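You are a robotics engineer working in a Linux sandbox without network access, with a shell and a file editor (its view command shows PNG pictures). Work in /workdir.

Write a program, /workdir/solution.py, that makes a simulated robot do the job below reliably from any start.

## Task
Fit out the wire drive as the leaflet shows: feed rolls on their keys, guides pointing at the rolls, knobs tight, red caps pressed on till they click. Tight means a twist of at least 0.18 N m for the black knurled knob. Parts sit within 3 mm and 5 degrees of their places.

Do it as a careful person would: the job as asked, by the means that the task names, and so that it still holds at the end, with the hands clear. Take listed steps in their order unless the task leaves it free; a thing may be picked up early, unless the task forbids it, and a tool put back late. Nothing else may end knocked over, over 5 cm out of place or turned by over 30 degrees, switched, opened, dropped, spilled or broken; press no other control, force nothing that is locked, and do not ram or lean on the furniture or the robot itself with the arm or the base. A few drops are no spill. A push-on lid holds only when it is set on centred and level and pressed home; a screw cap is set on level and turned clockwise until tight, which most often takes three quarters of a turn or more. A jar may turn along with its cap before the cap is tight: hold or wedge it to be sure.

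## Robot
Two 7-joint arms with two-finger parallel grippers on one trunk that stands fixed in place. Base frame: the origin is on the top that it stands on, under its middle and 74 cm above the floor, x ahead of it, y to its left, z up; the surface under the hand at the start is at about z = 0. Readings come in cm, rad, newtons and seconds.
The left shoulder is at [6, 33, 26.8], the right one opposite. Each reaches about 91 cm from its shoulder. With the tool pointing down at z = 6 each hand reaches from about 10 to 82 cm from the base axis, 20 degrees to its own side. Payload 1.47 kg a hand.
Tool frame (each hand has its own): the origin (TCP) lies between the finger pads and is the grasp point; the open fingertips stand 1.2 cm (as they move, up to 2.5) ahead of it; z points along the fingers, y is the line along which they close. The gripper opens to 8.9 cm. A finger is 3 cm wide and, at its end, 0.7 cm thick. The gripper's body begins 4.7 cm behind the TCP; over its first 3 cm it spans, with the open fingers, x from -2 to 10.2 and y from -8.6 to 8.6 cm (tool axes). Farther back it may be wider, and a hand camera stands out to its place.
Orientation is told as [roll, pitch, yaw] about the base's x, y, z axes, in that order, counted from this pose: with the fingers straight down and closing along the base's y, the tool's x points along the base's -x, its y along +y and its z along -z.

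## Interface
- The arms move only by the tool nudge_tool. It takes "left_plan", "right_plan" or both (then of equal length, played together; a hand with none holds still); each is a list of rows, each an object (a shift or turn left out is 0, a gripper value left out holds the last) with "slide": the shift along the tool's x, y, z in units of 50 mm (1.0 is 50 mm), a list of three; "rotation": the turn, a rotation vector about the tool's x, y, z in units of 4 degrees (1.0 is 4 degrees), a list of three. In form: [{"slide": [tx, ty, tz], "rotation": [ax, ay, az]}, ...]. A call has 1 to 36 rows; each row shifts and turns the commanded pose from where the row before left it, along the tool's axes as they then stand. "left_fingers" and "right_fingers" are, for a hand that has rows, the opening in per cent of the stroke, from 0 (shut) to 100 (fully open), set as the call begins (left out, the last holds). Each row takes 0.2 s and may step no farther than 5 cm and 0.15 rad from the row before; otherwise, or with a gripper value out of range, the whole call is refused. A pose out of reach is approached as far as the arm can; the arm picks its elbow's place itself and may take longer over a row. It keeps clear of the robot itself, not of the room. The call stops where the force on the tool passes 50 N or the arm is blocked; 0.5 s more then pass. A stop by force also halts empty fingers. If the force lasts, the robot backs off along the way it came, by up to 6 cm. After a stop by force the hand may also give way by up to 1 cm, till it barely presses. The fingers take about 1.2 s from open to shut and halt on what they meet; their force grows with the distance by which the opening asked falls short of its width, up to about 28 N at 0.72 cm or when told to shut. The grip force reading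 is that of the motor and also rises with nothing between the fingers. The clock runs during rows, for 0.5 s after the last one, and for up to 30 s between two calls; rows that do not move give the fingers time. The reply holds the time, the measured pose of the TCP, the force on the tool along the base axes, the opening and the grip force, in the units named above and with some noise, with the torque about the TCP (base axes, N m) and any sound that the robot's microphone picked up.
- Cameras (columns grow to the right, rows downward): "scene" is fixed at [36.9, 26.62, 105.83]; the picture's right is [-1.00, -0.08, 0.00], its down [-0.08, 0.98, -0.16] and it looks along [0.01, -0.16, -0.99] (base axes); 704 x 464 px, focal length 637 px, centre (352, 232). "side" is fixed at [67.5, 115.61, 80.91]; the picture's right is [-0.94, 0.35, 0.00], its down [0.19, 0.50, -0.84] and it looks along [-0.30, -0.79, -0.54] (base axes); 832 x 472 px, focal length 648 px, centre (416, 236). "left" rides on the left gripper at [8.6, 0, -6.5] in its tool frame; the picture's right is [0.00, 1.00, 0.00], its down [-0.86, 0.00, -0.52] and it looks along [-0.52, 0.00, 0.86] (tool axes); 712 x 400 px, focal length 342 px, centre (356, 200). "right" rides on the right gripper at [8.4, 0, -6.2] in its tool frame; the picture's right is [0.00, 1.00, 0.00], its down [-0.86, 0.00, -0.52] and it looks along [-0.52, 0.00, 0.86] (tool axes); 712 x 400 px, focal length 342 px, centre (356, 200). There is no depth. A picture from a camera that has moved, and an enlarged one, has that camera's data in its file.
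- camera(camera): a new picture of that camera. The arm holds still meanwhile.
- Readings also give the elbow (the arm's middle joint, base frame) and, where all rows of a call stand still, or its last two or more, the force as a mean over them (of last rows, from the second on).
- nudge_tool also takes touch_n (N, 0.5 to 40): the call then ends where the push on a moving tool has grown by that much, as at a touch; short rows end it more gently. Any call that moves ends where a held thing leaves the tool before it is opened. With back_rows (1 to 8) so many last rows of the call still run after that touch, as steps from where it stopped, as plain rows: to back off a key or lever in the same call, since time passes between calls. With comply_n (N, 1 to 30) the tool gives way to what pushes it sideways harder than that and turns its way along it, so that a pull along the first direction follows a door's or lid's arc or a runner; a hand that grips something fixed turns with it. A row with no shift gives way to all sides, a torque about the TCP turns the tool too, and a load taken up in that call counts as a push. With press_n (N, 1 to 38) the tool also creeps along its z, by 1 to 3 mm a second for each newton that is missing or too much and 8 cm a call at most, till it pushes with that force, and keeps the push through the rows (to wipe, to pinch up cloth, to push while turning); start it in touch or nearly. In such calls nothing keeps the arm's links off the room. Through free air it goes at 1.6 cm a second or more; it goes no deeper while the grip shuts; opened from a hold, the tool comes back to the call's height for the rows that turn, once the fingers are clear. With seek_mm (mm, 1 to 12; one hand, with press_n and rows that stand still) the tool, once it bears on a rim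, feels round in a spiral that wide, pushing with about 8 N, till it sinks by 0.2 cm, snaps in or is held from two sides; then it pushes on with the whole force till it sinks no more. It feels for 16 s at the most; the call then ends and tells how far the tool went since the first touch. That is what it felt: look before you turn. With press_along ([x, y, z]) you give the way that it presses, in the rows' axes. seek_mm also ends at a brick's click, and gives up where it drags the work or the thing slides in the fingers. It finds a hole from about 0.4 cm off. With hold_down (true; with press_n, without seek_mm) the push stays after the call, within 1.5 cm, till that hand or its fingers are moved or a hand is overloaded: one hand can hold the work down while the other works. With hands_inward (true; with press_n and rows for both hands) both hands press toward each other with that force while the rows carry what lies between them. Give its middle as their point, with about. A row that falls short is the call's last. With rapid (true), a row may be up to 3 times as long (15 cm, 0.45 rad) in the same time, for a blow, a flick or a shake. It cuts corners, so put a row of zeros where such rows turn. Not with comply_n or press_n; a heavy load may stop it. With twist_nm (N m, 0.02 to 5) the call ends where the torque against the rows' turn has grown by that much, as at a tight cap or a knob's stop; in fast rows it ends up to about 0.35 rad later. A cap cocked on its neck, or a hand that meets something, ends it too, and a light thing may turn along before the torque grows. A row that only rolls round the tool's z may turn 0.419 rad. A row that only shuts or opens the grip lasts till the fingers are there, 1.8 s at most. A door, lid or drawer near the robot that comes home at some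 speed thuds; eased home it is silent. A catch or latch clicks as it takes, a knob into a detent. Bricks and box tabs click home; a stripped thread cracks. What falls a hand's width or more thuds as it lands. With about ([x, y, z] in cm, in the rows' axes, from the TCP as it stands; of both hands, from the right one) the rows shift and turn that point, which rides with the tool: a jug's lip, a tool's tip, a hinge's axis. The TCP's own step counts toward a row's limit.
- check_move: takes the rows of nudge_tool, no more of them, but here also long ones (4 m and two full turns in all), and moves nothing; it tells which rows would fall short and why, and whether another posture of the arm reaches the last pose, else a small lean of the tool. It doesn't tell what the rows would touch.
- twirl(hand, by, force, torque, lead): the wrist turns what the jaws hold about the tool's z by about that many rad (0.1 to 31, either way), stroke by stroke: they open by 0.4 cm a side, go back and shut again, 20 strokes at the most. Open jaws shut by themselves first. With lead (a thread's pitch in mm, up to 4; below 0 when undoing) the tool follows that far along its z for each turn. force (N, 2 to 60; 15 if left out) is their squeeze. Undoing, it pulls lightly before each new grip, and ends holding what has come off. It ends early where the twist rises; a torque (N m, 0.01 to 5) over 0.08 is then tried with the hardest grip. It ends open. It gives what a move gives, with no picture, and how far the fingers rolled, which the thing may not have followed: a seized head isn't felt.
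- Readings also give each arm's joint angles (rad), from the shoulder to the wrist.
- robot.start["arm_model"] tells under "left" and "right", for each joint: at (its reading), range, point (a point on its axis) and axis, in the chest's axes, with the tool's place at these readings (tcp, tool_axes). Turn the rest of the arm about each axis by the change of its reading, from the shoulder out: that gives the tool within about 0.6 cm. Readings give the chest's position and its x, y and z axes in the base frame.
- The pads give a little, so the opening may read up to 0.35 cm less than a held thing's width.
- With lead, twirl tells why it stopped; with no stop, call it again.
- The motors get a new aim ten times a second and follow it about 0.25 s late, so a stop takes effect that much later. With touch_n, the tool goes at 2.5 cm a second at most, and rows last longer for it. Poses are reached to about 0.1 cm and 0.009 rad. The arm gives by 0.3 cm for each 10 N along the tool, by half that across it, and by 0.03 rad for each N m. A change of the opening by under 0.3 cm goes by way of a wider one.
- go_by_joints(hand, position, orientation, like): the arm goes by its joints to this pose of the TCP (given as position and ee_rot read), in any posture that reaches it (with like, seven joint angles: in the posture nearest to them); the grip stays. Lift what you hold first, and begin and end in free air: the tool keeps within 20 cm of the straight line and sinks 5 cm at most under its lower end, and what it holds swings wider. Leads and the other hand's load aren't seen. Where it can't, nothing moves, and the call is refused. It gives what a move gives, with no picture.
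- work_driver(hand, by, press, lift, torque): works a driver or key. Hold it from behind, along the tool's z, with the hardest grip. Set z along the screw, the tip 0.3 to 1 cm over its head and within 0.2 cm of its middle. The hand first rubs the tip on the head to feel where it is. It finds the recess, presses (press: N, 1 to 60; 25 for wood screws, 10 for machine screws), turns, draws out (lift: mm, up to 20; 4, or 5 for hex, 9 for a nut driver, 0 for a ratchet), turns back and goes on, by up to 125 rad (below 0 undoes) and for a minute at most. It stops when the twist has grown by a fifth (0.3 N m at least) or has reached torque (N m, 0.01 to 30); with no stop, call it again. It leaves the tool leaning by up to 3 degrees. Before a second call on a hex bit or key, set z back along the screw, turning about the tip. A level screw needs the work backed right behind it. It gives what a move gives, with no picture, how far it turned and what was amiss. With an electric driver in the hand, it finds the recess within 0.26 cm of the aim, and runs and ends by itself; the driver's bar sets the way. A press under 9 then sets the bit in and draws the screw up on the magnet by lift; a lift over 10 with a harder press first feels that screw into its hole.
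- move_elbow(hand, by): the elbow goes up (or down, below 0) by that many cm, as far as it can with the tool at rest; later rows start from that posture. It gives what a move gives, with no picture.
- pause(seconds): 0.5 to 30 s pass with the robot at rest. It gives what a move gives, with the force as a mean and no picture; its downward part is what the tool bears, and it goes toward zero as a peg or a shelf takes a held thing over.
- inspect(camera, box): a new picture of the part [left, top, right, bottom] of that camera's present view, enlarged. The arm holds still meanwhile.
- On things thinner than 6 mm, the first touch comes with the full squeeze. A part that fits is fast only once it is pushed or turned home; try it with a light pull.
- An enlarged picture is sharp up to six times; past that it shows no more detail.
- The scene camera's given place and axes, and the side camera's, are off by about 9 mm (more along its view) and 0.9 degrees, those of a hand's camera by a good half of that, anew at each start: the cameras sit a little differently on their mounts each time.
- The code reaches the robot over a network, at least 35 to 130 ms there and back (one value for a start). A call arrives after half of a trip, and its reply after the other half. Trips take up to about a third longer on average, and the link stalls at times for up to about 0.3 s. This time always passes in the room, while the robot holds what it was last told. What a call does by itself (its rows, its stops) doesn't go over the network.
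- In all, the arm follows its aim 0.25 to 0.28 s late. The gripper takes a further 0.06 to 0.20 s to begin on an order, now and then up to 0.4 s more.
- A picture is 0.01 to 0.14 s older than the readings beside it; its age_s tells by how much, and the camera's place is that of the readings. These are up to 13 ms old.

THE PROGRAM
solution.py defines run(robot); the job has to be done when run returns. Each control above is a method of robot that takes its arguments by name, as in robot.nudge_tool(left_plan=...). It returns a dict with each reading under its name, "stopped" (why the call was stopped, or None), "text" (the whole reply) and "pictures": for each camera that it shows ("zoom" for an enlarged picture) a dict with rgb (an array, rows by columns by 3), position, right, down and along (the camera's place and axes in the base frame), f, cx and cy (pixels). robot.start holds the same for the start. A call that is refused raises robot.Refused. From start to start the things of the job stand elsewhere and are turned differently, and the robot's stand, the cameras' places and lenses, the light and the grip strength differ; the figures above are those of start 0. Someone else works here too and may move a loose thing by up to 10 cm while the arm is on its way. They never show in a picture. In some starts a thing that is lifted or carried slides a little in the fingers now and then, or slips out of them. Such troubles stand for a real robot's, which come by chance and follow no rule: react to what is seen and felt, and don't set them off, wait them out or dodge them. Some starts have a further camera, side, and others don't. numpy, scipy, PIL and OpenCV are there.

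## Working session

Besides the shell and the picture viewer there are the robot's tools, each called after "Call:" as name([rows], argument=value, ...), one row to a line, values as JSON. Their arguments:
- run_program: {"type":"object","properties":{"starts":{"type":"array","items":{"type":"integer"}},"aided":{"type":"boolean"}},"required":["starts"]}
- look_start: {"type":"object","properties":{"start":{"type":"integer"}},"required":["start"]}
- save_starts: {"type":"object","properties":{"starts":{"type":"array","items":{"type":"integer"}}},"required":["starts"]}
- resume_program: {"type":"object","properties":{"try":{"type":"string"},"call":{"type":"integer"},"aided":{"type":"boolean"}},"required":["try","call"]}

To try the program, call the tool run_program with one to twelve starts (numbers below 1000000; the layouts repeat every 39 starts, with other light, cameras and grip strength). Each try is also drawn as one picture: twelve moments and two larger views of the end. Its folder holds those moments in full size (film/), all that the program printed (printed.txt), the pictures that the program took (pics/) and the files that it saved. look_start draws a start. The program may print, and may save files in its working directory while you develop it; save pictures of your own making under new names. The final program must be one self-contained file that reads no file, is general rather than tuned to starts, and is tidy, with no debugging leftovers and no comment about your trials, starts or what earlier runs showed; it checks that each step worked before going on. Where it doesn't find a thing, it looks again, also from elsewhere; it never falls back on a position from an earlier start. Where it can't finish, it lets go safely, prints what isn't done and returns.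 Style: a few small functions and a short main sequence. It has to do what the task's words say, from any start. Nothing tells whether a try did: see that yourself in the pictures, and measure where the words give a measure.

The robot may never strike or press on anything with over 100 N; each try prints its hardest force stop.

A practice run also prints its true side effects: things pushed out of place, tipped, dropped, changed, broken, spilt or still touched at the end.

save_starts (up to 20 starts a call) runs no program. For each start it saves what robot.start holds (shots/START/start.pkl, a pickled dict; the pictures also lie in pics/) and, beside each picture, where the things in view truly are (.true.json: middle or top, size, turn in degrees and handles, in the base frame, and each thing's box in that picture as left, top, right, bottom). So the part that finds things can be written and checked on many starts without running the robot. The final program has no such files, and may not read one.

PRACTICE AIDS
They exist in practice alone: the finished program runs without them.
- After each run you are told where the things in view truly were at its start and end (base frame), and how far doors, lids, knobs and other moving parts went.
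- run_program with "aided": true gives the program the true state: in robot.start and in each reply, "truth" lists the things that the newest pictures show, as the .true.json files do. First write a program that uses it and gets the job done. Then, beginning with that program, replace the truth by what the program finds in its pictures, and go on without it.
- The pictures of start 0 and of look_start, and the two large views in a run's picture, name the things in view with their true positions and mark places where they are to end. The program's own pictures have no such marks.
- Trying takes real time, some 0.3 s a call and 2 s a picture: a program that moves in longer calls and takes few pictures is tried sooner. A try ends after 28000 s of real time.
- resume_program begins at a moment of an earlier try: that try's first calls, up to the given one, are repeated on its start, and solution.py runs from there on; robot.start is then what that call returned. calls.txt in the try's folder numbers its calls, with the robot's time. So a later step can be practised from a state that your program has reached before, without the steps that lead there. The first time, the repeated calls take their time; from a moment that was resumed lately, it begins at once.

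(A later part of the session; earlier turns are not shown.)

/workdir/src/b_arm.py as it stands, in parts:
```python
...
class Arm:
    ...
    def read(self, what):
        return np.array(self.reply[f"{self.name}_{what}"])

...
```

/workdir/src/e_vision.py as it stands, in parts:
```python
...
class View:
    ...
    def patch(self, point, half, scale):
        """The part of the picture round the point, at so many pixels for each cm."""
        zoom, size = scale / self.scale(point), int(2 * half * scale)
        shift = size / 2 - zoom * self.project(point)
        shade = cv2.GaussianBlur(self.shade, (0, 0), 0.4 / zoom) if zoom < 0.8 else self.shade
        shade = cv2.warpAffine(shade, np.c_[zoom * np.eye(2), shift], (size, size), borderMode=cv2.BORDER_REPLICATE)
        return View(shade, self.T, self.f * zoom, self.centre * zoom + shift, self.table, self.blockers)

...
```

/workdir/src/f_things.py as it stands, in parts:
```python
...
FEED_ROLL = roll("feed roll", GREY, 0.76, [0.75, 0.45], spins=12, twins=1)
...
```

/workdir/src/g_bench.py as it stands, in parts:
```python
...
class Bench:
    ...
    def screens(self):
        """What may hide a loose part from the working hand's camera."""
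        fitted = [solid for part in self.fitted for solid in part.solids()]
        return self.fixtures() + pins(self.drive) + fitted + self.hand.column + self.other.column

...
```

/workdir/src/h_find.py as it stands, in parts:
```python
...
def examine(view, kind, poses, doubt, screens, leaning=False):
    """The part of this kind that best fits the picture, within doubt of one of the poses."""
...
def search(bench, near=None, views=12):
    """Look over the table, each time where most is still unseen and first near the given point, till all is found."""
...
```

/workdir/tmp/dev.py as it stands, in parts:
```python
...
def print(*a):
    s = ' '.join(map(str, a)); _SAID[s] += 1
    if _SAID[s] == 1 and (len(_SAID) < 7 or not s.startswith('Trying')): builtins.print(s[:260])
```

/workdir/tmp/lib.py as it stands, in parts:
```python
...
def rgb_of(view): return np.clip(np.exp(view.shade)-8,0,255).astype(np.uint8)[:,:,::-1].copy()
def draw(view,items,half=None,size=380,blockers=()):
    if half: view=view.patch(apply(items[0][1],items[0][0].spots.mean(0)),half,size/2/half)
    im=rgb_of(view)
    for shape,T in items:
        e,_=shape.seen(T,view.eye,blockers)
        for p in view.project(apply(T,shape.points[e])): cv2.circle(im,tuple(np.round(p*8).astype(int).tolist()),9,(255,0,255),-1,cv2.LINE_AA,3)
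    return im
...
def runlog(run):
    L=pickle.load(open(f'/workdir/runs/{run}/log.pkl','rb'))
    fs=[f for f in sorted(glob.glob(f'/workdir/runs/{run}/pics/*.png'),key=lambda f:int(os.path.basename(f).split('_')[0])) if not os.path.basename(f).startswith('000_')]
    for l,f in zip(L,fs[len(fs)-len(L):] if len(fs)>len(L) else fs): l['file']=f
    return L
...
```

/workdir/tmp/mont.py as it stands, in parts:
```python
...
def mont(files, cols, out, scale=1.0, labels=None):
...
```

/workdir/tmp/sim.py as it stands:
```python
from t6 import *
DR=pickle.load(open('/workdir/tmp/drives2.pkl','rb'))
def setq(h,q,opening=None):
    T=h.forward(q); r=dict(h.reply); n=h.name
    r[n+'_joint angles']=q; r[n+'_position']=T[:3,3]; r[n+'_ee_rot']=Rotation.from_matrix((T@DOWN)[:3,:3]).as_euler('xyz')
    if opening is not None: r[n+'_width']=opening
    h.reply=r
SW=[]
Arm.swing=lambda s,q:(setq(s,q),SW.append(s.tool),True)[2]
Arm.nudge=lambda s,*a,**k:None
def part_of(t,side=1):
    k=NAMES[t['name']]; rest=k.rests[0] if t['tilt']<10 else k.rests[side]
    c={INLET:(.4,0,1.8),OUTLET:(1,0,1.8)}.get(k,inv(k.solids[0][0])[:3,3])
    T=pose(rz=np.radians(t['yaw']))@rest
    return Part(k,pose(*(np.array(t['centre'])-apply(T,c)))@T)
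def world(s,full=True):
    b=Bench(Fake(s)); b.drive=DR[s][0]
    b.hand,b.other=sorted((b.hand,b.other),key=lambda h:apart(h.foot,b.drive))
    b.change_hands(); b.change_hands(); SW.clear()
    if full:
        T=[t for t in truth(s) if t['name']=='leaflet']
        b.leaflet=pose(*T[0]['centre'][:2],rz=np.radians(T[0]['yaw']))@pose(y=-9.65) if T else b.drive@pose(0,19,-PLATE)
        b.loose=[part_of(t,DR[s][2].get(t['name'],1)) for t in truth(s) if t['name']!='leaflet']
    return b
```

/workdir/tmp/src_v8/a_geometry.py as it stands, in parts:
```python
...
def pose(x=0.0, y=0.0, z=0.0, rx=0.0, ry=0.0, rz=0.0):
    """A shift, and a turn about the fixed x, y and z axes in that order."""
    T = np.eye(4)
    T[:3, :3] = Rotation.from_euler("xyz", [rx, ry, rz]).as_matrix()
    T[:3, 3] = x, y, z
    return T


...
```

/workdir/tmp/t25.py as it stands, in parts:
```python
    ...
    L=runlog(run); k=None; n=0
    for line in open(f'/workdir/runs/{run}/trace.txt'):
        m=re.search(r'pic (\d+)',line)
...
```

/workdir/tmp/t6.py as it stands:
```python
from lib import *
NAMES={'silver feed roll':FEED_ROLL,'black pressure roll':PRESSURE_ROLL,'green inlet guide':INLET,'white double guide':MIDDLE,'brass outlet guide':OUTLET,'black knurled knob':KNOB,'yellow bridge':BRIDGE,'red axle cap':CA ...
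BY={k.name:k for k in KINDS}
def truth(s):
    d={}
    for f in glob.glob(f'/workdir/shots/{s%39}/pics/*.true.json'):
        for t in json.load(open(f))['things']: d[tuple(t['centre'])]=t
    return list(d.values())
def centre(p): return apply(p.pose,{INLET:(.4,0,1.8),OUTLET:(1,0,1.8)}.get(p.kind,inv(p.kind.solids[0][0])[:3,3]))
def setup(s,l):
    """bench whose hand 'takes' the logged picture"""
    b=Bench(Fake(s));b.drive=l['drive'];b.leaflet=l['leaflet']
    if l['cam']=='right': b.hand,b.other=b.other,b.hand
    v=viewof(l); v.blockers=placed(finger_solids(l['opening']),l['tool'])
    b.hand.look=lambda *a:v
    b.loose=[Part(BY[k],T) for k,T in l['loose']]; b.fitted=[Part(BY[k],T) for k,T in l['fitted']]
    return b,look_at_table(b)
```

```bash
cd /workdir; cp tmp/final_v8.py solution.py; for s in 0 3 11 16; do echo "== $s"; grep -A400 DROPPED runs/038_start$s/trace.txt | grep "#" | grep -v "Trying another\|halving\|held\|slid" | head -7 | cut -c1-250; done
```

```text
== 0
    # DROPPED feed roll 1.571 8 [44.121 44.933 -0.   ] [([33.9, 20.4, 8.7], 0), ([94.1, 12.1, 1.8], 87)]
    # FAILED dropped
    # lowered [ 0.028 -0.054 -0.44   0.057  0.    -0.218]
    # plan left 1.500 [ 44.121  44.933   2.736 180.      0.    -30.   ] [  3.4   -1.9    0.28   0.     0.   -28.  ]
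    # measured 0.000 [45.171 43.883  0.     0.     0.     0.   ] was [44.121 44.933  0.     0.     0.     0.   ] ['true', [33.9, 20.4, 8.7], 133.0, 0]
    # FAILED the feed roll is not where it was seen
    # found on top feed roll [22.043 -5.376  3.124 81.221 10.119 43.439] 0.672
== 3
    # DROPPED feed roll 1.900 17 [ 42.76  -49.164  -0.   ] [([29.2, -15.5, 8.7], 0), ([192.0, -142.9, -72.1], 90)]
    # FAILED dropped
    # lowered [-0.052 -0.007 -0.53  -0.099  0.057 -0.092]
    # plan right 1.264 [ 42.76  -49.164   2.736 180.      0.     60.   ] [  3.4   -1.9    0.28   0.     0.   -30.  ]
    # measured 0.000 [ 43.81  -49.164   0.      0.      0.    -90.   ] was [ 42.76  -49.164   0.      0.      0.    -90.   ] ['true', [29.2, -15.5, 8.7], -135.0, 0]
    # FAILED the feed roll is not where it was seen
    # found on top feed roll [ 53.609 -25.639   3.     90.      0.    135.437] 0.687
== 11
    # DROPPED feed roll 1.900 17 [39.874 46.347 -0.   ] [([108.2, 33.6, -73.4], 180), ([52.0, 42.0, 0.6], 0)]
    # FAILED dropped
    # lowered [ 0.027 -0.009 -0.41   0.     0.    -0.012]
    # plan left 1.403 [ 52.069  41.972   2.736 180.      0.    -30.   ] [ -3.4   -1.9    0.28   0.     0.   -90.  ]
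    # measured 0.982 [51.982 41.953  0.     0.     0.     0.   ] was [52.069 41.972  0.     0.     0.     0.   ] ['true', [52.0, 42.0, 0.6], 160.0, 0]
    # keyway 0.040
    # plan left 1.292 [ 51.982  41.953   2.736 180.      0.    -19.   ] [ -3.4   -1.9    0.28   0.     0.   -90.  ]
== 16
    # DROPPED feed roll 1.900 17 [18.679  7.384 -0.   ] [([140.7, -98.6, -72.1], 90), ([7.7, -4.1, 0.6], 0)]
    # FAILED dropped
    # lowered [ 0.007 -0.016 -0.46   0.099 -0.057  0.091]
    # plan right 1.955 [ 18.679   7.384   2.736 180.      0.     -0.   ] [ -3.4   -1.9    0.28   0.     0.   -90.  ]
    # measured 0.000 [  17.629    7.534    0.       0.       0.    -150.   ] was [  18.679    7.384    0.       0.       0.    -150.   ] ['true', [7.7, -4.1, 0.6], 12.0, 0]
    # FAILED the feed roll is not where it was seen
    # plan left 9.137 [  7.819  -4.186   3.02  180.     29.794 -30.   ] [-32.     12.     -7.8     0.      0.    -10.098]
```

```bash
cd /workdir; for s in 22 ; do echo "== $s"; grep -A4000 DROPPED runs/038_start$s/trace.txt | grep "#" | grep -v "Trying another\|halving\|# held\|slid" | head -40 | cut -c1-230; done
```

```text
== 22
    # DROPPED feed roll 1.571 4 [18.428  7.99   0.   ] [([24.6, -16.6, 8.7], 0), ([18.5, 6.0, 1.9], 90)]
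    # FAILED dropped
    # lowered [ 0.094  0.046  1.014 -0.146 -0.028 -0.084]
    # plan right 3.385 [ 18.428   7.99    2.736 180.      0.     60.   ] [  3.4   -1.9    0.28   0.     0.   -32.  ]
    # measured 0.492 [  18.751    6.622    1.8     90.      -0.    -113.642] was [ 18.428   7.99    0.      0.      0.    120.   ] ['true', [18.1, 6.5, 1.8], -106.0, 90]
    # plan right 15.657 [ 17.578   7.135   3.713 180.     15.515 156.358] [ 31.481  13.699  -6.     90.      0.    120.104]
    # measured 0.686 [  18.672    6.301    1.8     90.       0.    -107.468] was [  18.751    6.622    1.8     90.      -0.    -113.642] ['true', [18.1, 6.5, 1.8], -106.0, 90]
    # lowered [ 0.021  0.022  0.053  0.069  0.122 -0.166]
    # plan right 12.187 [ 41.566 -53.654   3.153 180.     24.11  -59.754] [-28.     -8.     -7.8     0.      0.      6.793]
    # measured 0.516 [ 40.277 -51.423   1.79   90.      0.     29.825] was [ 40.273 -51.438   1.79   90.      0.     30.246] ['true', [40.5, -52.0, 1.8], 31.0, 90]
    # plan right 12.396 [ 41.553 -53.649   3.153 180.     24.11  -60.175] [-28.     -8.     -7.8     0.      0.      1.111]
    # measured 0.480 [ 40.28  -51.432   1.79   90.      0.     29.669] was [ 40.277 -51.423   1.79   90.      0.     29.825] ['true', [40.5, -52.0, 1.8], 31.0, 90]
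    # measured 0.455 [ 40.288 -51.387   1.79   90.      0.     28.676] was [ 40.28  -51.432   1.79   90.      0.     29.669] ['true', [40.5, -52.0, 1.8], 31.0, 90]
    # drag [ 40.576 -51.914   6.016 180.      0.    -15.   ] [-1.5    2.598  0.   ]
    # found feed roll [ 39.282 -49.842   0.      0.      0.      0.   ] 0.738
    # plan right 3.165 [ 39.282 -49.842   2.736 180.      0.    -90.   ] [  3.4   -1.9    0.28   0.     0.   -32.  ]
    # measured 0.901 [ 39.338 -49.797   0.      0.      0.      0.   ] was [ 39.282 -49.842   0.      0.      0.      0.   ] ['true', [39.3, -49.8, 0.6], 0.0, 180]
    # keyway 0.000
    # plan right 41.734 [  39.338  -51.163    2.563 -180.     -65.981   90.   ] [-27.765  -7.448  -6.     90.      0.    -23.071]
    # measured 0.858 [ 39.344 -49.802   1.2   180.      0.      0.   ] was [ 39.338 -49.797   1.2   180.      0.      0.   ] ['true', [39.3, -49.8, 0.6], 0.0, 180]
    # keyway 0.000
    # lowered [-0.027  0.062 -0.099 -0.236 -0.022 -0.11 ]
    # plan right 15.765 [ 17.801   8.255   3.703 180.     15.515 157.07 ] [31.471 14.284 -6.    90.     0.    61.78 ]
    # measured 0.652 [  18.918    7.799    1.79    90.      -0.    -112.472] was [  18.98     7.756    1.79    90.       0.    -112.93 ] ['true', [18.4, 8.0, 1.8], -114.0, 90]
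    # lowered [ 0.045 -0.008 -0.046  0.069  0.088 -0.055]
    # plan right 13.502 [  39.651  -53.69     3.153  180.      24.11  -118.078] [-28.    -8.    -7.8    0.     0.   -24.02]
    # measured 0.668 [ 40.917 -51.388   1.79   90.      0.    -28.206] was [ 40.858 -51.426   1.79   90.      0.    -28.078] ['true', [40.7, -51.9, 1.8], -29.0, 90]
    # FAILED the right arm did not arrive (stopped (right hand): the held thing left the tool; the commanded pose is now the measured one)
    # found feed roll [10.365  3.575  1.8   90.     0.    -9.726] 0.525
    # found feed roll [ -17.112   18.272    1.8     90.       0.    -110.602] 0.609
    # found on top feed roll [ 31.147 -42.606   3.016  90.164 -11.819  90.039] 0.645
    # plan right 19.446 [  32.52   -43.051    5.151  163.542  -43.702 -168.425] [-28.085  -8.594  -6.     90.      0.    171.868]
    # measured 0.452 [ 31.674 -43.735   3.174  96.436  -6.144  92.813] was [ 31.147 -42.606   3.016  90.164 -11.819  90.039] ['true', [24.6, -16.6, 8.7], 179.0, 0]
    # plan right 15.244 [  34.482  -43.689    4.035 -172.394   36.034    7.304] [-28.     -8.     -7.8     0.      0.     -5.998]
    # measured 0.000 [ 32.574 -42.985   3.174  96.436  -6.144  92.813] was [ 31.674 -43.735   3.174  96.436  -6.144  92.813] ['true', [24.6, -16.6, 8.7], 179.0, 0]
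    # FAILED the feed roll is not where it was seen
    # found feed roll [ 10.021   2.479   1.8    90.      0.    168.36 ] 0.509
    # found on top feed roll [ 33.65  -35.016   3.032  94.927  -5.989  -0.761] 0.639
    # plan right 25.171 [  33.489  -34.245    4.665 -173.665  -18.983  -92.829] [-27.961  -7.401  -6.     90.      0.     -3.687]
    # measured 0.334 [  32.945  -36.877    3.      90.       0.    -165.455] was [ 33.65  -35.016   3.032  94.927  -5.989  -0.761] ['true', [24.6, -16.6, 8.7], 179.0, 0]
```

```bash
cd /workdir/tmp; export OMP_NUM_THREADS=1; cat ../src/e_vision.py; cat mont.py t43.py; grep -B1 "# measured\|# found" ../runs/038_start22/trace.txt | grep -o "pic [0-9]*\|# measured [0-9.]*\|# found.*roll\| 0\.[0-9]*$" | tr '\n' ' ' | cut -c1-2500
```

```text
# ---------------------------------------------------------------- pictures

class View:
    """A picture in logarithmic colours, with its camera's pose and lens, the table's colour and what is in the way."""

    def __init__(self, shade, T, f, centre, table=None, blockers=()):
        self.shade, self.T, self.f, self.centre, self.table, self.blockers = shade, T, f, centre, table, list(blockers)
        self.eye, self.size = T[:3, 3], np.array(shade.shape[1::-1])

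    @staticmethod
    def of(picture, T=None, blockers=()):
        if T is None:
            T = pose(*picture["position"])
            T[:3, :3] = Rotation.from_matrix(np.transpose([picture[k] for k in ("right", "down", "along")])).as_matrix()
        centre = np.array([picture["cx"], picture["cy"]]) - 0.5
        return View(np.log(np.float32(picture["rgb"]) + 8), T, picture["f"], centre, None, blockers)

    def project(self, points):
        q = (points - self.eye) @ self.T[:3, :3]
        return q[..., :2] / np.maximum(q[..., 2:], 0.1) * self.f + self.centre

    def onto(self, pixels, z):
        """Where the rays through the pixels meet the level z."""
        rays = (pixels - self.centre) / self.f @ self.T[:3, :2].T + self.T[:3, 2]
        return self.eye + rays * (z - self.eye[2]) / np.minimum(rays[..., 2:], -1e-3)

    def scale(self, point):
        """Pixels for each cm at the point."""
        return self.f / max((point - self.eye) @ self.T[:3, 2], 1)

    def shows(self, points):
        pixels = self.project(points)
        return ((pixels > 3) & (pixels < self.size - 4)).all(-1)

    def pixels(self):
        return np.stack(np.meshgrid(*map(np.arange, self.size)), -1)

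    def blocked(self, solids, z):
        """For each pixel, whether a solid hides the level z."""
        coarse = hidden(solids + self.blockers, self.eye, self.onto(self.pixels()[1::4, 1::4], z))
        return cv2.resize(np.float32(coarse), self.size.tolist()) > 0.1

    def at(self, pixels):
        return cv2.remap(self.shade, np.float32(pixels), None, cv2.INTER_LINEAR, borderMode=cv2.BORDER_REPLICATE)

    def pick(self, layers, which, points):
        """For each point, the value of its layer where the picture shows the point."""
        u, v = np.moveaxis(np.clip(self.project(points) + 0.5, 0, self.size - 1).astype(int), -1, 0)
        return layers[which, v, u]

    def patch(self, point, half, scale):
        """The part of the picture round the point, at so many pixels for each cm."""
        zoom, size = scale / self.scale(point), int(2 * half * scale)
        shift = size / 2 - zoom * self.project(point)
        shade = cv2.GaussianBlur(self.shade, (0, 0), 0.4 / zoom) if zoom < 0.8 else self.shade
        shade = cv2.warpAffine(shade, np.c_[zoom * np.eye(2), shift], (size, size), borderMode=cv2.BORDER_REPLICATE)
        return View(shade, self.T, self.f * zoom, self.centre * zoom + shift, self.table, self.blockers)

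    @cached_property
    def tones(self):
        """How far each pixel is red, green, yellow, dark, grey or like the table."""
        r, g, b = np.moveaxis(cv2.GaussianBlur(self.shade, (0, 0), 1) - np.float32(self.table), -1, 0)
        red, green, yellow, dark, blue = np.clip([(r - g - 0.3 - 0.4 * np.maximum(g - b, 0)) / 0.2,
                                                  (g - r - 0.28) / 0.2, (g - b - 0.15) / 0.2,
                                                  (-np.maximum(r, g) - 0.5) / 0.3, (b - r - 0.04) / 0.07], 0, 1)
        plain = 1 - np.maximum.reduce([red, green, yellow])
        return np.array([red, green, yellow * np.clip((r - g + 0.1) / 0.1, 0, 1) * (1 - red), dark * plain,
                         blue * plain * (1 - dark), (1 - blue) * plain * (1 - dark)])

    @cached_property
    def edges(self):
        """How near each pixel is to an edge, for eight directions."""
        smooth = cv2.GaussianBlur(self.shade, (0, 0), 0.7)
        du, dv = cv2.Sobel(smooth, -1, 1, 0) / 8, cv2.Sobel(smooth, -1, 0, 1) / 8
        total, layers = norm(np.hypot(du, dv), axis=-1) + 1e-6, []
        for angle in circle(8) / 2:
            across = norm(du * np.float32(np.cos(angle)) + dv * np.float32(np.sin(angle)), axis=-1)
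            layers.append(cv2.GaussianBlur(across / (across + 0.04) * (across / total) ** 4, (0, 0), 0.8))
        return np.array(layers)


def outline(view, shape, T, edges):
    """The chosen edge points of the shape at T, and the directions across these edges in the picture."""
    points = apply(T, shape.points[edges])
    along = unit(view.project(points + 0.01 * shape.tangents[edges] @ T[:3, :3].T) - view.project(points))
    return points, along[:, ::-1] * [1, -1]


def match(view, shape, poses, shifts, blockers=(), tone_weight=0.0):
    """Try each pose at each shift; the best one and its score."""
    def score(layers, which, points):
        return np.concatenate([view.pick(layers, which, points + some[:, None]).sum(1) / (len(points) + 2)
                               for some in np.array_split(shifts, 1 + len(shifts) // 500)])

    best = poses[0], 0.0
    for T in poses:
        edges, faces = shape.seen(T, view.eye, [*blockers, *view.blockers])
        points, across = outline(view, shape, T, edges)
        directions = np.round(np.arctan2(across[:, 1], across[:, 0]) * 8 / pi).astype(int) % 8
        scores = (1 - tone_weight) * score(view.edges, directions, points)
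        if tone_weight:
            scores += tone_weight * score(view.tones, shape.tones[faces], apply(T, shape.spots[faces]))
        if scores.max() > best[1]:
            best = pose(*shifts[scores.argmax()]) @ T, scores.max()
    return best


def settle(errors, spread, tolerance, rounds=4):
    """The values, each within about its spread of zero, that bring most of the errors within the tolerance."""
    x = np.zeros(len(spread))
    for _ in range(rounds):
        e = errors(x * spread)
        J = np.transpose([errors((x + 1e-4 * step) * spread) - e for step in np.eye(len(x))]) / 1e-4
        weighted = J.T * 40 / len(e) / (tolerance ** 2 + e ** 2)
        x -= np.linalg.solve(weighted @ J + np.eye(len(x)), weighted @ e + x)
    return x * spread


@dataclass
class Fit:
    """A shape's pose, the share of its edges that the picture bears out, and where it shows them."""
    pose: np.ndarray
    support: float = 0.0
    count: int = 0
    points: np.ndarray = None
    pixels: np.ndarray = None
    across: np.ndarray = None

    def errors(self, view, T):
        """How far the edges of the shape at T lie from those in the picture, in cm."""
        return ((view.project(apply(T, self.points)) - self.pixels) * self.across).sum(1) / view.scale(self.pose[:3, 3])


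def refine(view, shape, start, spread, blockers=(), axes=ORIGIN, reaches=(0.25, 0.15, 0.08, 0.06)):
    """Draw the shape's edges onto the picture's, moving it by about spread (x, y, z, rx, ry, rz in the axes)."""
    frame = axes.copy()
    frame[:3, 3] = apply(start, shape.spots.mean(0))
    scale, fit = view.scale(frame[:3, 3]), Fit(start)

    def moved(x):
        return frame @ pose(*x) @ inv(frame) @ start

    for reach in reaches:
        edges = shape.seen(fit.pose, view.eye, [*blockers, *view.blockers])[0]
        edges &= view.shows(apply(fit.pose, shape.points))
        if edges.sum() < 12:
            return Fit(start)
        points, across = outline(view, shape, fit.pose, edges)
        steps = span(max(reach * scale, 1.5) + 2, 0.5)
        lines = view.project(points)[:, None] + steps[:, None] * across[:, None]
        slope = 2 * norm(ndimage.gaussian_filter1d(view.at(lines), max(1.6, scale / 30), axis=1, order=1), axis=2)
        left, middle, right = slope[:, 2:-4], slope[:, 3:-3], slope[:, 4:-2]
        peaks = (middle > left) & (middle >= right) & (middle > 0.025 / max(1, scale / 40))
        k = (peaks * np.sqrt(middle) * np.exp(-(steps[3:-3] / steps[-3]) ** 2)).argmax(1)
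        i = np.flatnonzero(peaks[np.arange(len(k)), k])
        if len(i) < 10:
            return Fit(start)
        a, b, c = left[i, k[i]], middle[i, k[i]], right[i, k[i]]
        pixels = lines[i, k[i] + 3] + (0.25 * (a - c) / (a - 2 * b + c))[:, None] * across[i]
        fit = Fit(fit.pose, 0, edges.sum(), shape.points[edges][i], pixels, across[i])
        fit.pose = moved(settle(lambda x: fit.errors(view, moved(x)), np.array(spread), reach / 3))
        fit.support = (np.abs(fit.errors(view, fit.pose)) < 0.04 + 0.5 / scale).sum() / edges.sum()
    return fit


import sys, cv2, numpy as np
def mont(files, cols, out, scale=1.0, labels=None):
    ims=[cv2.imread(f) if isinstance(f,str) else f for f in files]
    ims=[cv2.resize(i,None,fx=scale,fy=scale,interpolation=cv2.INTER_AREA if scale<1 else cv2.INTER_CUBIC) for i in ims]
    h=max(i.shape[0] for i in ims); w=max(i.shape[1] for i in ims)
    rows=(len(ims)+cols-1)//cols
    M=np.zeros((rows*h,cols*w,3),np.uint8)
    for k,i in enumerate(ims):
        r,c=divmod(k,cols); M[r*h:r*h+i.shape[0],c*w:c*w+i.shape[1]]=i
        lab=labels[k] if labels else (files[k] if isinstance(files[k],str) else str(k))
        cv2.putText(M,str(lab)[-34:],(c*w+4,r*h+14),cv2.FONT_HERSHEY_SIMPLEX,0.45,(0,255,255),1)
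    cv2.imwrite(out,M)
if __name__=='__main__':
    mont(sys.argv[4:],int(sys.argv[2]),sys.argv[1],float(sys.argv[3]))
from sim import *
import lib
def pics(run): return sorted(glob.glob(f'/workdir/runs/{run}/pics/*.png'),key=lambda f:int(os.path.basename(f).split('_')[0]))
def load(b,f):
    j=json.load(open(f[:-4]+'.json')); j['rgb']=cv2.imread(f)[:,:,::-1]; v=View.of(j); b.hand.look=lambda *a:v
    return look_at_table(b)
def centred(f,P,tol=.12):
    j=json.load(open(f[:-4]+'.json')); d=P-j['position']; z=d@j['along']
    u=j['cx']+j['f']*(d@j['right'])/z; v=j['cy']+j['f']*(d@j['down'])/z; h,w=cv2.imread(f).shape[:2]
    return z>0 and z<60 and abs(u/w-.5)<tol and abs(v/h-.5)<tol*1.0
if __name__=='__main__':
  lib.note=lambda *a: print('     ',a[1],'score %.2f support %.2f tone %.2f shown %.2f contrast %.2f'%a[3:]) if a[4]>.6 else None
  ims=[]
  for run,s,P,kind in (('036_start1030',1030,(33.4,-5.4,.6),FEED_ROLL),('034_start1010',1010,(63.3,-35.5,1.8),MIDDLE),('036_start1027',1027,(34.7,-57.8,1.8),MIDDLE)):
    b=world(s%39 if s%39!=35 else 2); b.loose=[]; P=np.array(P)
    for f in pics(run):
        if 'zoom' in f and centred(f,P,.25):
            v=load(b,f); p=identify(b,v,[kind],P); print(run,os.path.basename(f),round(p.quality,2),np.exp(v.table).round()-8)
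            im=draw(v,[(kind.shape,p.pose)],3.5,200); cv2.putText(im,os.path.basename(f)[:5]+' %.2f'%p.quality,(2,12),0,.45,(0,0,255)); ims.append(im)
        elif kind is MIDDLE and 'zoom' not in f and centred(f,P,.48):
            v=load(b,f); hit=[t for t,q in patches(v,b.screens(),b.drive[:3,3]) if norm(q-P)<3]; print(run,os.path.basename(f),'patch',hit)
            im=rgb_of(v.patch(P,5,20)); cv2.putText(im,os.path.basename(f)[:5]+str(hit),(2,12),0,.45,(0,0,255)); ims.append(im)
  ims=(ims+[ims[0]*0]*36)[:36]
  cv2.imwrite('/workdir/tmp/o.png',np.vstack([np.hstack(ims[i:i+6]) for i in range(0,36,6)]))
pic 16 # found pressure roll  0.430 pic 17  0.841 pic 20  0.807 pic 25 # found feed roll  0.875 pic 26 # found feed roll  0.779 pic 28  0.970 pic 29  0.422 pic 30  0.885 pic 31 # found pressure roll  0.781 pic 32 # found pressure roll  0.970 pic 35  0.986 pic 36  0.676 pic 37  0.873 pic 44  0.865 pic 46 # measured 0.919 pic 48 # measured 0.894 pic 52 # measured 0.875 pic 54 # measured 0.852 pic 58 # measured 0.492 pic 60 # measured 0.686 pic 63 # measured 0.516 pic 65 # measured 0.480 pic 67 # measured 0.455 pic 69 # found feed roll  0.738 pic 71 # measured 0.901 pic 73 # measured 0.858 pic 76 # measured 0.652 pic 79 # measured 0.668 pic 100 # found feed roll  0.525 pic 110 # found feed roll  0.609 pic 115 # found on top feed roll  0.645 pic 117 # measured 0.452 pic 119 # measured 0.000 pic 148 # found feed roll  0.509 pic 152 # found on top feed roll  0.639 pic 154 # measured 0.334 pic 163 # found feed roll  0.513 pic 186 # found feed roll  0.482 pic 192 # found on top feed roll  0.649 pic 194 # measured 0.205 pic 232 # found on top feed roll  0.639 pic 234 # measured 0.837 pic 236 # measured 0.388 pic 238 # measured 0.327 pic 276 # found on top feed roll  0.642 pic 278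 # measured 0.149 pic 296 # found feed roll  0.621 pic 297 # found feed roll  0.537 pic 343 # found feed roll  0.658 pic 345 # measured 0.611 pic 348 # measured 0.649 pic 351 # measured 0.876 
```

```bash
cd /workdir/tmp; export OMP_NUM_THREADS=1; cat > t51.py <<'E'
from sim import *
import lib,re
lib.note=lambda *a: print('     ',a[1],'score %.2f support %.2f tone %.2f shown %.2f contrast %.2f'%a[3:])
run='038_start22'; L=runlog(run); txt=open(f'/workdir/runs/{run}/trace.txt').read(); ims=[]
for k in (58,60,63,76,79,100,110,115,152,163,234,343):
    m=re.search(r'pic %d\n\s*# (?:measured|found)[^\[]*\[([^\]]*)\]'%k,txt); x=np.array(m.group(1).split(),float); T=pose(*x[:3],*np.radians(x[3:]))
    b,v=setup(22,L[k]); print(k); p=examine(v,FEED_ROLL,[T],.15,b.screens())
    ims+=[rgb_of(v.patch(p.middle,2.8,42)),draw(v,[(FEED_ROLL.shape,p.pose)],2.8,235)]
mont(ims,6,'o.png')
E
python3 t51.py | paste - -
```

```text
58	      feed roll score 0.54 support 0.76 tone 0.60 shown 0.81 contrast 1.67
60	      feed roll score 0.48 support 0.84 tone 0.45 shown 1.00 contrast 1.61
63	      feed roll score 0.45 support 0.79 tone 0.39 shown 1.00 contrast 1.60
76	      feed roll score 0.48 support 0.81 tone 0.45 shown 1.00 contrast 1.59
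79	      feed roll score 0.43 support 0.88 tone 0.47 shown 1.00 contrast 1.34
100	      feed roll score 0.43 support 0.83 tone 0.43 shown 1.00 contrast 1.39
110	115
      feed roll score 0.55 support 0.51 tone 0.97 shown 0.98 contrast 1.14	152
      feed roll score 0.48 support 0.76 tone 0.64 shown 1.00 contrast 1.33	163
      feed roll score 0.43 support 0.82 tone 0.42 shown 1.00 contrast 1.43	234
      feed roll score 0.47 support 0.70 tone 0.60 shown 1.00 contrast 1.19	343
      feed roll score 0.48 support 0.84 tone 0.52 shown 1.00 contrast 1.49	
```

View /workdir/tmp/o.png

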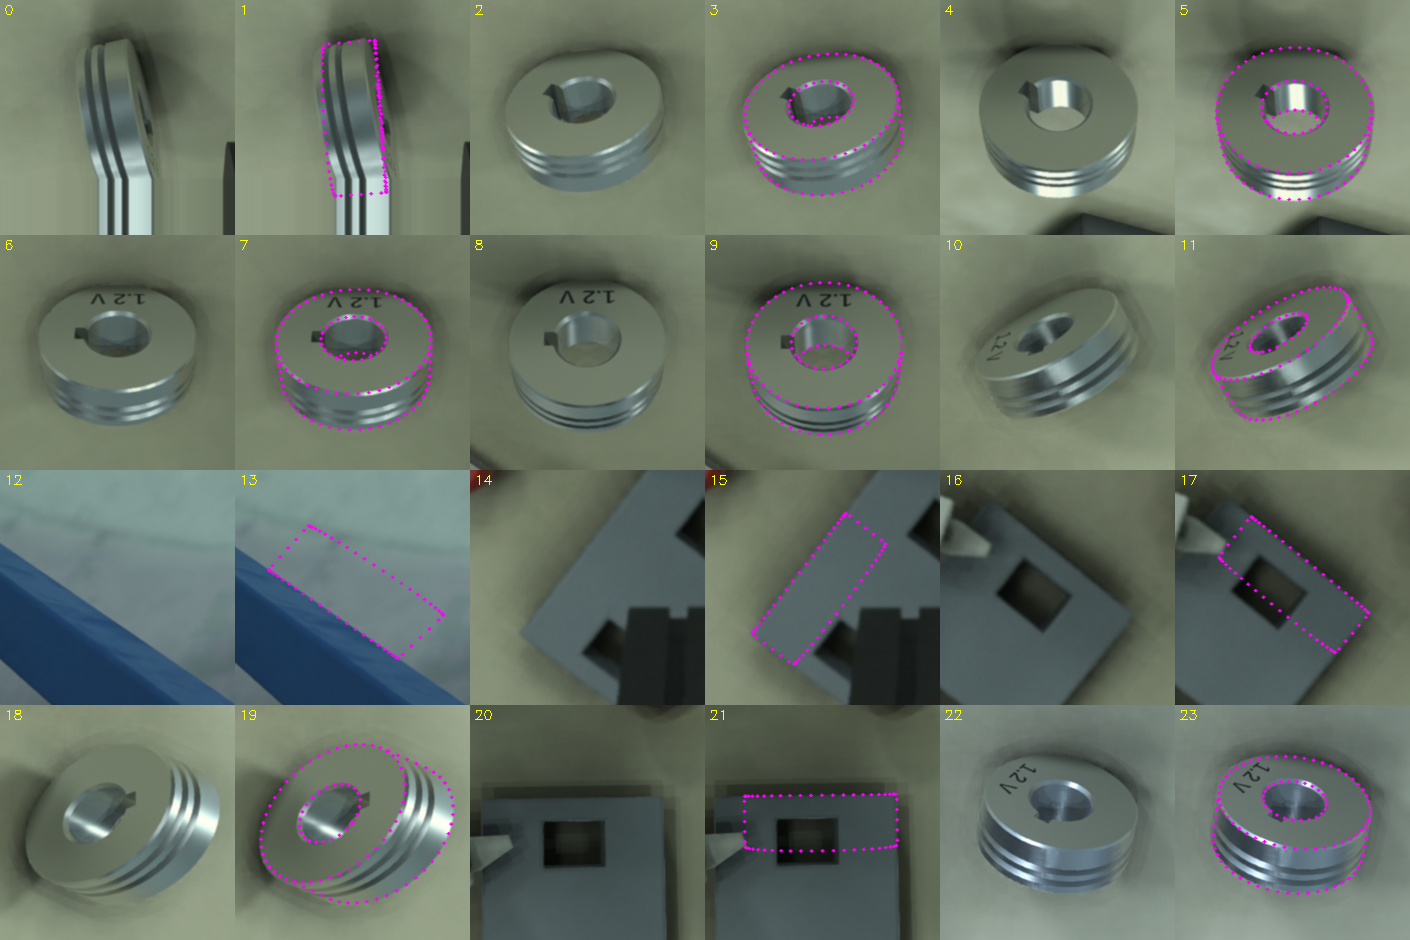

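```bash
cd /workdir; f(){ grep -A4000 "DROPPED $2" runs/038_start$1/trace.txt | grep "#" | grep -v "Trying another\|halving\|# held\|slid" | head -$3 | sed 's/  */ /g' | cut -c1-200; }; echo == 23; f 23 bridge 18; echo == 6; f 6 feed 42 | tail -34; echo == 24; f 24 feed 300 | grep "found" | head
```

```text
== 23
 # DROPPED bridge 1.571 17 [18.69 -3.939 -0. ] [([20.2, 1.8, 0.9], 90)]
 # FAILED dropped
 # lowered [ 0.026 -0.045 -0.24 0. 0. 0.08 ]
 # plan left 3.195 [ 17.315 -6.32 2.76 180. 0. 60. ] [ 0. 1.9 1.48 0. 0. -0. ]
 # measured 0.000 [17.79 -2.889 0. 0. 0. 60. ] was [18.69 -3.939 0. 0. 0. 60. ] ['true', [20.2, 1.8, 0.9], -108.0, 90]
 # FAILED the bridge is not where it was seen
 # found bridge [ 20.666 1.584 0.9 90. 0. -107.82 ] 0.861
 # measured 0.789 [ 20.619 1.564 0.9 90. 0. -107.858] was [ 20.666 1.584 0.9 90. 0. -107.82 ] ['true', [20.2, 1.8, 0.9], -108.0, 90]
 # drag [ 20.143 1.718 4.226 180. 0. -0. ] [-3. 0. 0.]
 # found bridge [ 17.697 1.675 0.9 90. 0. -108.578] 0.614
 # found bridge [ 17.556 1.599 0.9 90. 0. -108.513] 0.832
 # measured 0.862 [ 17.637 1.623 0.9 90. 0. -108.678] was [ 17.556 1.599 0.9 90. 0. -108.513] ['true', [17.2, 1.8, 0.9], -109.0, 90]
 # drag [ 17.164 1.783 4.226 180. 0. 150. ] [-2.121 2.121 0. ]
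 # found bridge [14.649 4.001 0.9 90. 0. 71.162] 0.860
 # measured 0.786 [14.644 3.994 0.9 90. 0. 71.344] was [14.649 4.001 0.9 90. 0. 71.162] ['true', [15.1, 3.8, 0.9], -109.0, 90]
 # drag [ 14.923 4.562 4.497 180. 14.324 -75. ] [ 2.121 -2.121 0. ]
 # found bridge [16.547 1.954 0.9 90. 0. 70.655] 0.840
 # measured 0.984 [16.593 2.03 0.9 90. -0. 70.629] was [16.547 1.954 0.9 90. 0. 70.655] ['true', [17.1, 1.8, 0.9], -109.0, 90]
== 6
 # keyway 0.045
 # lowered [ 0.016 -0.015 0.06 -0.141 0.214 -0.017]
 # seated 0.940 100 [-0.065 0.026 0.08 0. 0. -0. ] ['true', [33.9, 20.4, 8.7], 133.0, 0] [33.92 20.385 8.68 ]
 # ===== 1 feed roll
 # plan left 1.505 [ 42.64 49.2 2.736 180. 0. 0. ] [ 3.4 -1.9 0.28 0. 0. -28. ]
 # measured 0.000 [43.69 48.6 0. 0. 0. 30. ] was [42.64 49.2 0. 0. 0. 30. ] ['true', [36.0, 37.4, 1.3], -18.0, 24]
 # FAILED the feed roll is not where it was seen
 # found on top feed roll [ 31.845 20.813 9.545 84.526 7.488 -133.375] 0.672
 # plan left 16.707 [ 29.851 22.442 10.959 171.79 24.144 133.247] [-30. -16. -7.8 0. 0. -12.683]
 # measured 0.559 [ 32.49 21.103 9.273 82.517 1.792 -137.584] was [ 31.845 20.813 9.545 84.526 7.488 -133.375] ['true', [33.9, 20.4, 8.7], 133.0, 0]
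 # FAILED the fingers did not get the feed roll
 # found on top feed roll [ 21.309 -3.188 3.142 89.24 -33.289 -134.292] 0.710
 # plan left 74.242 [ 19.381 -2.535 4.937 153.291 -0.635 135.291] [ -29.979 -16.6 -6.001 89.24 -33.289 -177.573]
 # measured 0.472 [ 20.812 -2.469 3.103 89.226 -33.162 -133.194] was [ 21.309 -3.188 3.142 89.24 -33.289 -134.292] ['true', [34.0, 20.4, 8.7], 134.0, 0]
 # plan left 14.963 [ 18.918 -0.574 4.307 -176.377 29.141 138.184] [-30. -16. -7.8 0. 0. 166.32]
 # measured 0.320 [ 21.248 -1.849 3.233 91.761 -38.613 -130.928] was [ 20.812 -2.469 3.103 89.226 -33.162 -133.194] ['true', [34.0, 20.4, 8.7], 134.0, 0]
 # FAILED the feed roll is not where it was seen
 # found on top feed roll [ 31.891 20.859 9.604 84.106 3.468 -133.232] 0.678
 # plan left 15.738 [ 29.968 22.547 11.047 176.206 23.899 135.229] [-30. -16. -7.8 0. 0. -26.96]
 # measured 0.455 [ 32.923 21.121 9.523 81.226 1.901 -132.083] was [ 31.891 20.859 9.604 84.106 3.468 -133.232] ['true', [34.0, 20.4, 8.7], 134.0, 0]
 # FAILED the feed roll is not where it was seen
 # found on top feed roll [ 31.493 20.483 9.601 83.922 7.109 -133.57 ] 0.663
 # plan left 16.743 [ 29.52 22.112 11.043 172.241 23.568 133.311] [-30. -16. -7.8 0. 0. 19.475]
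 # measured 0.568 [ 32.174 21.311 9.542 84.7 4.894 -134.457] was [ 31.493 20.483 9.601 83.922 7.109 -133.57 ] ['true', [34.0, 20.4, 8.7], 134.0, 0]
 # FAILED the fingers did not get the feed roll
 # found on top feed roll [19.745 -3.05 3.018 90.807 33.585 45.931] 0.710
 # plan left 69.288 [ 20.528 -5.031 4.734 134.348 -51.537 173.846] [-29.55 -15.603 -5.986 90.807 33.585 -48.116]
 # measured 0.426 [ 20.45 -3.844 3.524 116.464 23.867 56.571] was [19.745 -3.05 3.018 90.807 33.585 45.931] ['true', [34.0, 20.4, 8.7], 134.0, 0]
 # measured 0.776 [ 20.533 -3.887 3. 90. 0. -133.775] was [ 20.45 -3.844 3.524 116.464 23.867 56.571] ['true', [34.0, 20.4, 8.7], 134.0, 0]
 # plan left 14.441 [ 18.589 -2.025 4.175 180. 29.839 136.225] [-30. -16. -7.8 0. 0. 135.104]
 # measured 0.245 [20.28 -3.623 1.2 0. 0. 0. ] was [ 20.533 -3.887 3. 90. 0. -133.775] ['true', [34.0, 20.4, 8.7], 134.0, 0]
 # FAILED the feed roll is not where it was seen
 # found on top feed roll [ 20.623 -3.857 3.142 89.116 -25.43 -134.304] 0.748
 # plan left 15.349 [ 18.655 -2.042 4.35 174.78 28.937 132.722] [-30. -16. -7.8 0. 0. 144.563]
== 24
 # found on top feed roll [ 49.001 -31.781 3.087 93.527 -48.841 -47.681] 0.663
 # REFUSED go_by_joints it found no way there; nothing moved
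 # REFUSED go_by_joints it found no way there; nothing moved
 # REFUSED go_by_joints it found no way there; nothing moved
 # REFUSED go_by_joints it found no way there; nothing moved
 # REFUSED go_by_joints it found no way there; nothing moved
 # REFUSED go_by_joints it found no way there; nothing moved
 # found on top feed roll [ 54.848 -34.526 3.108 80.902 4.01 134.274] 0.668
 # found on top feed roll [ 49.021 -31.801 3.111 93.095 -45.801 -46.954] 0.635
 # found on top feed roll [ 52.317 -36.729 3.054 87.122 40.001 133.774] 0.644
```

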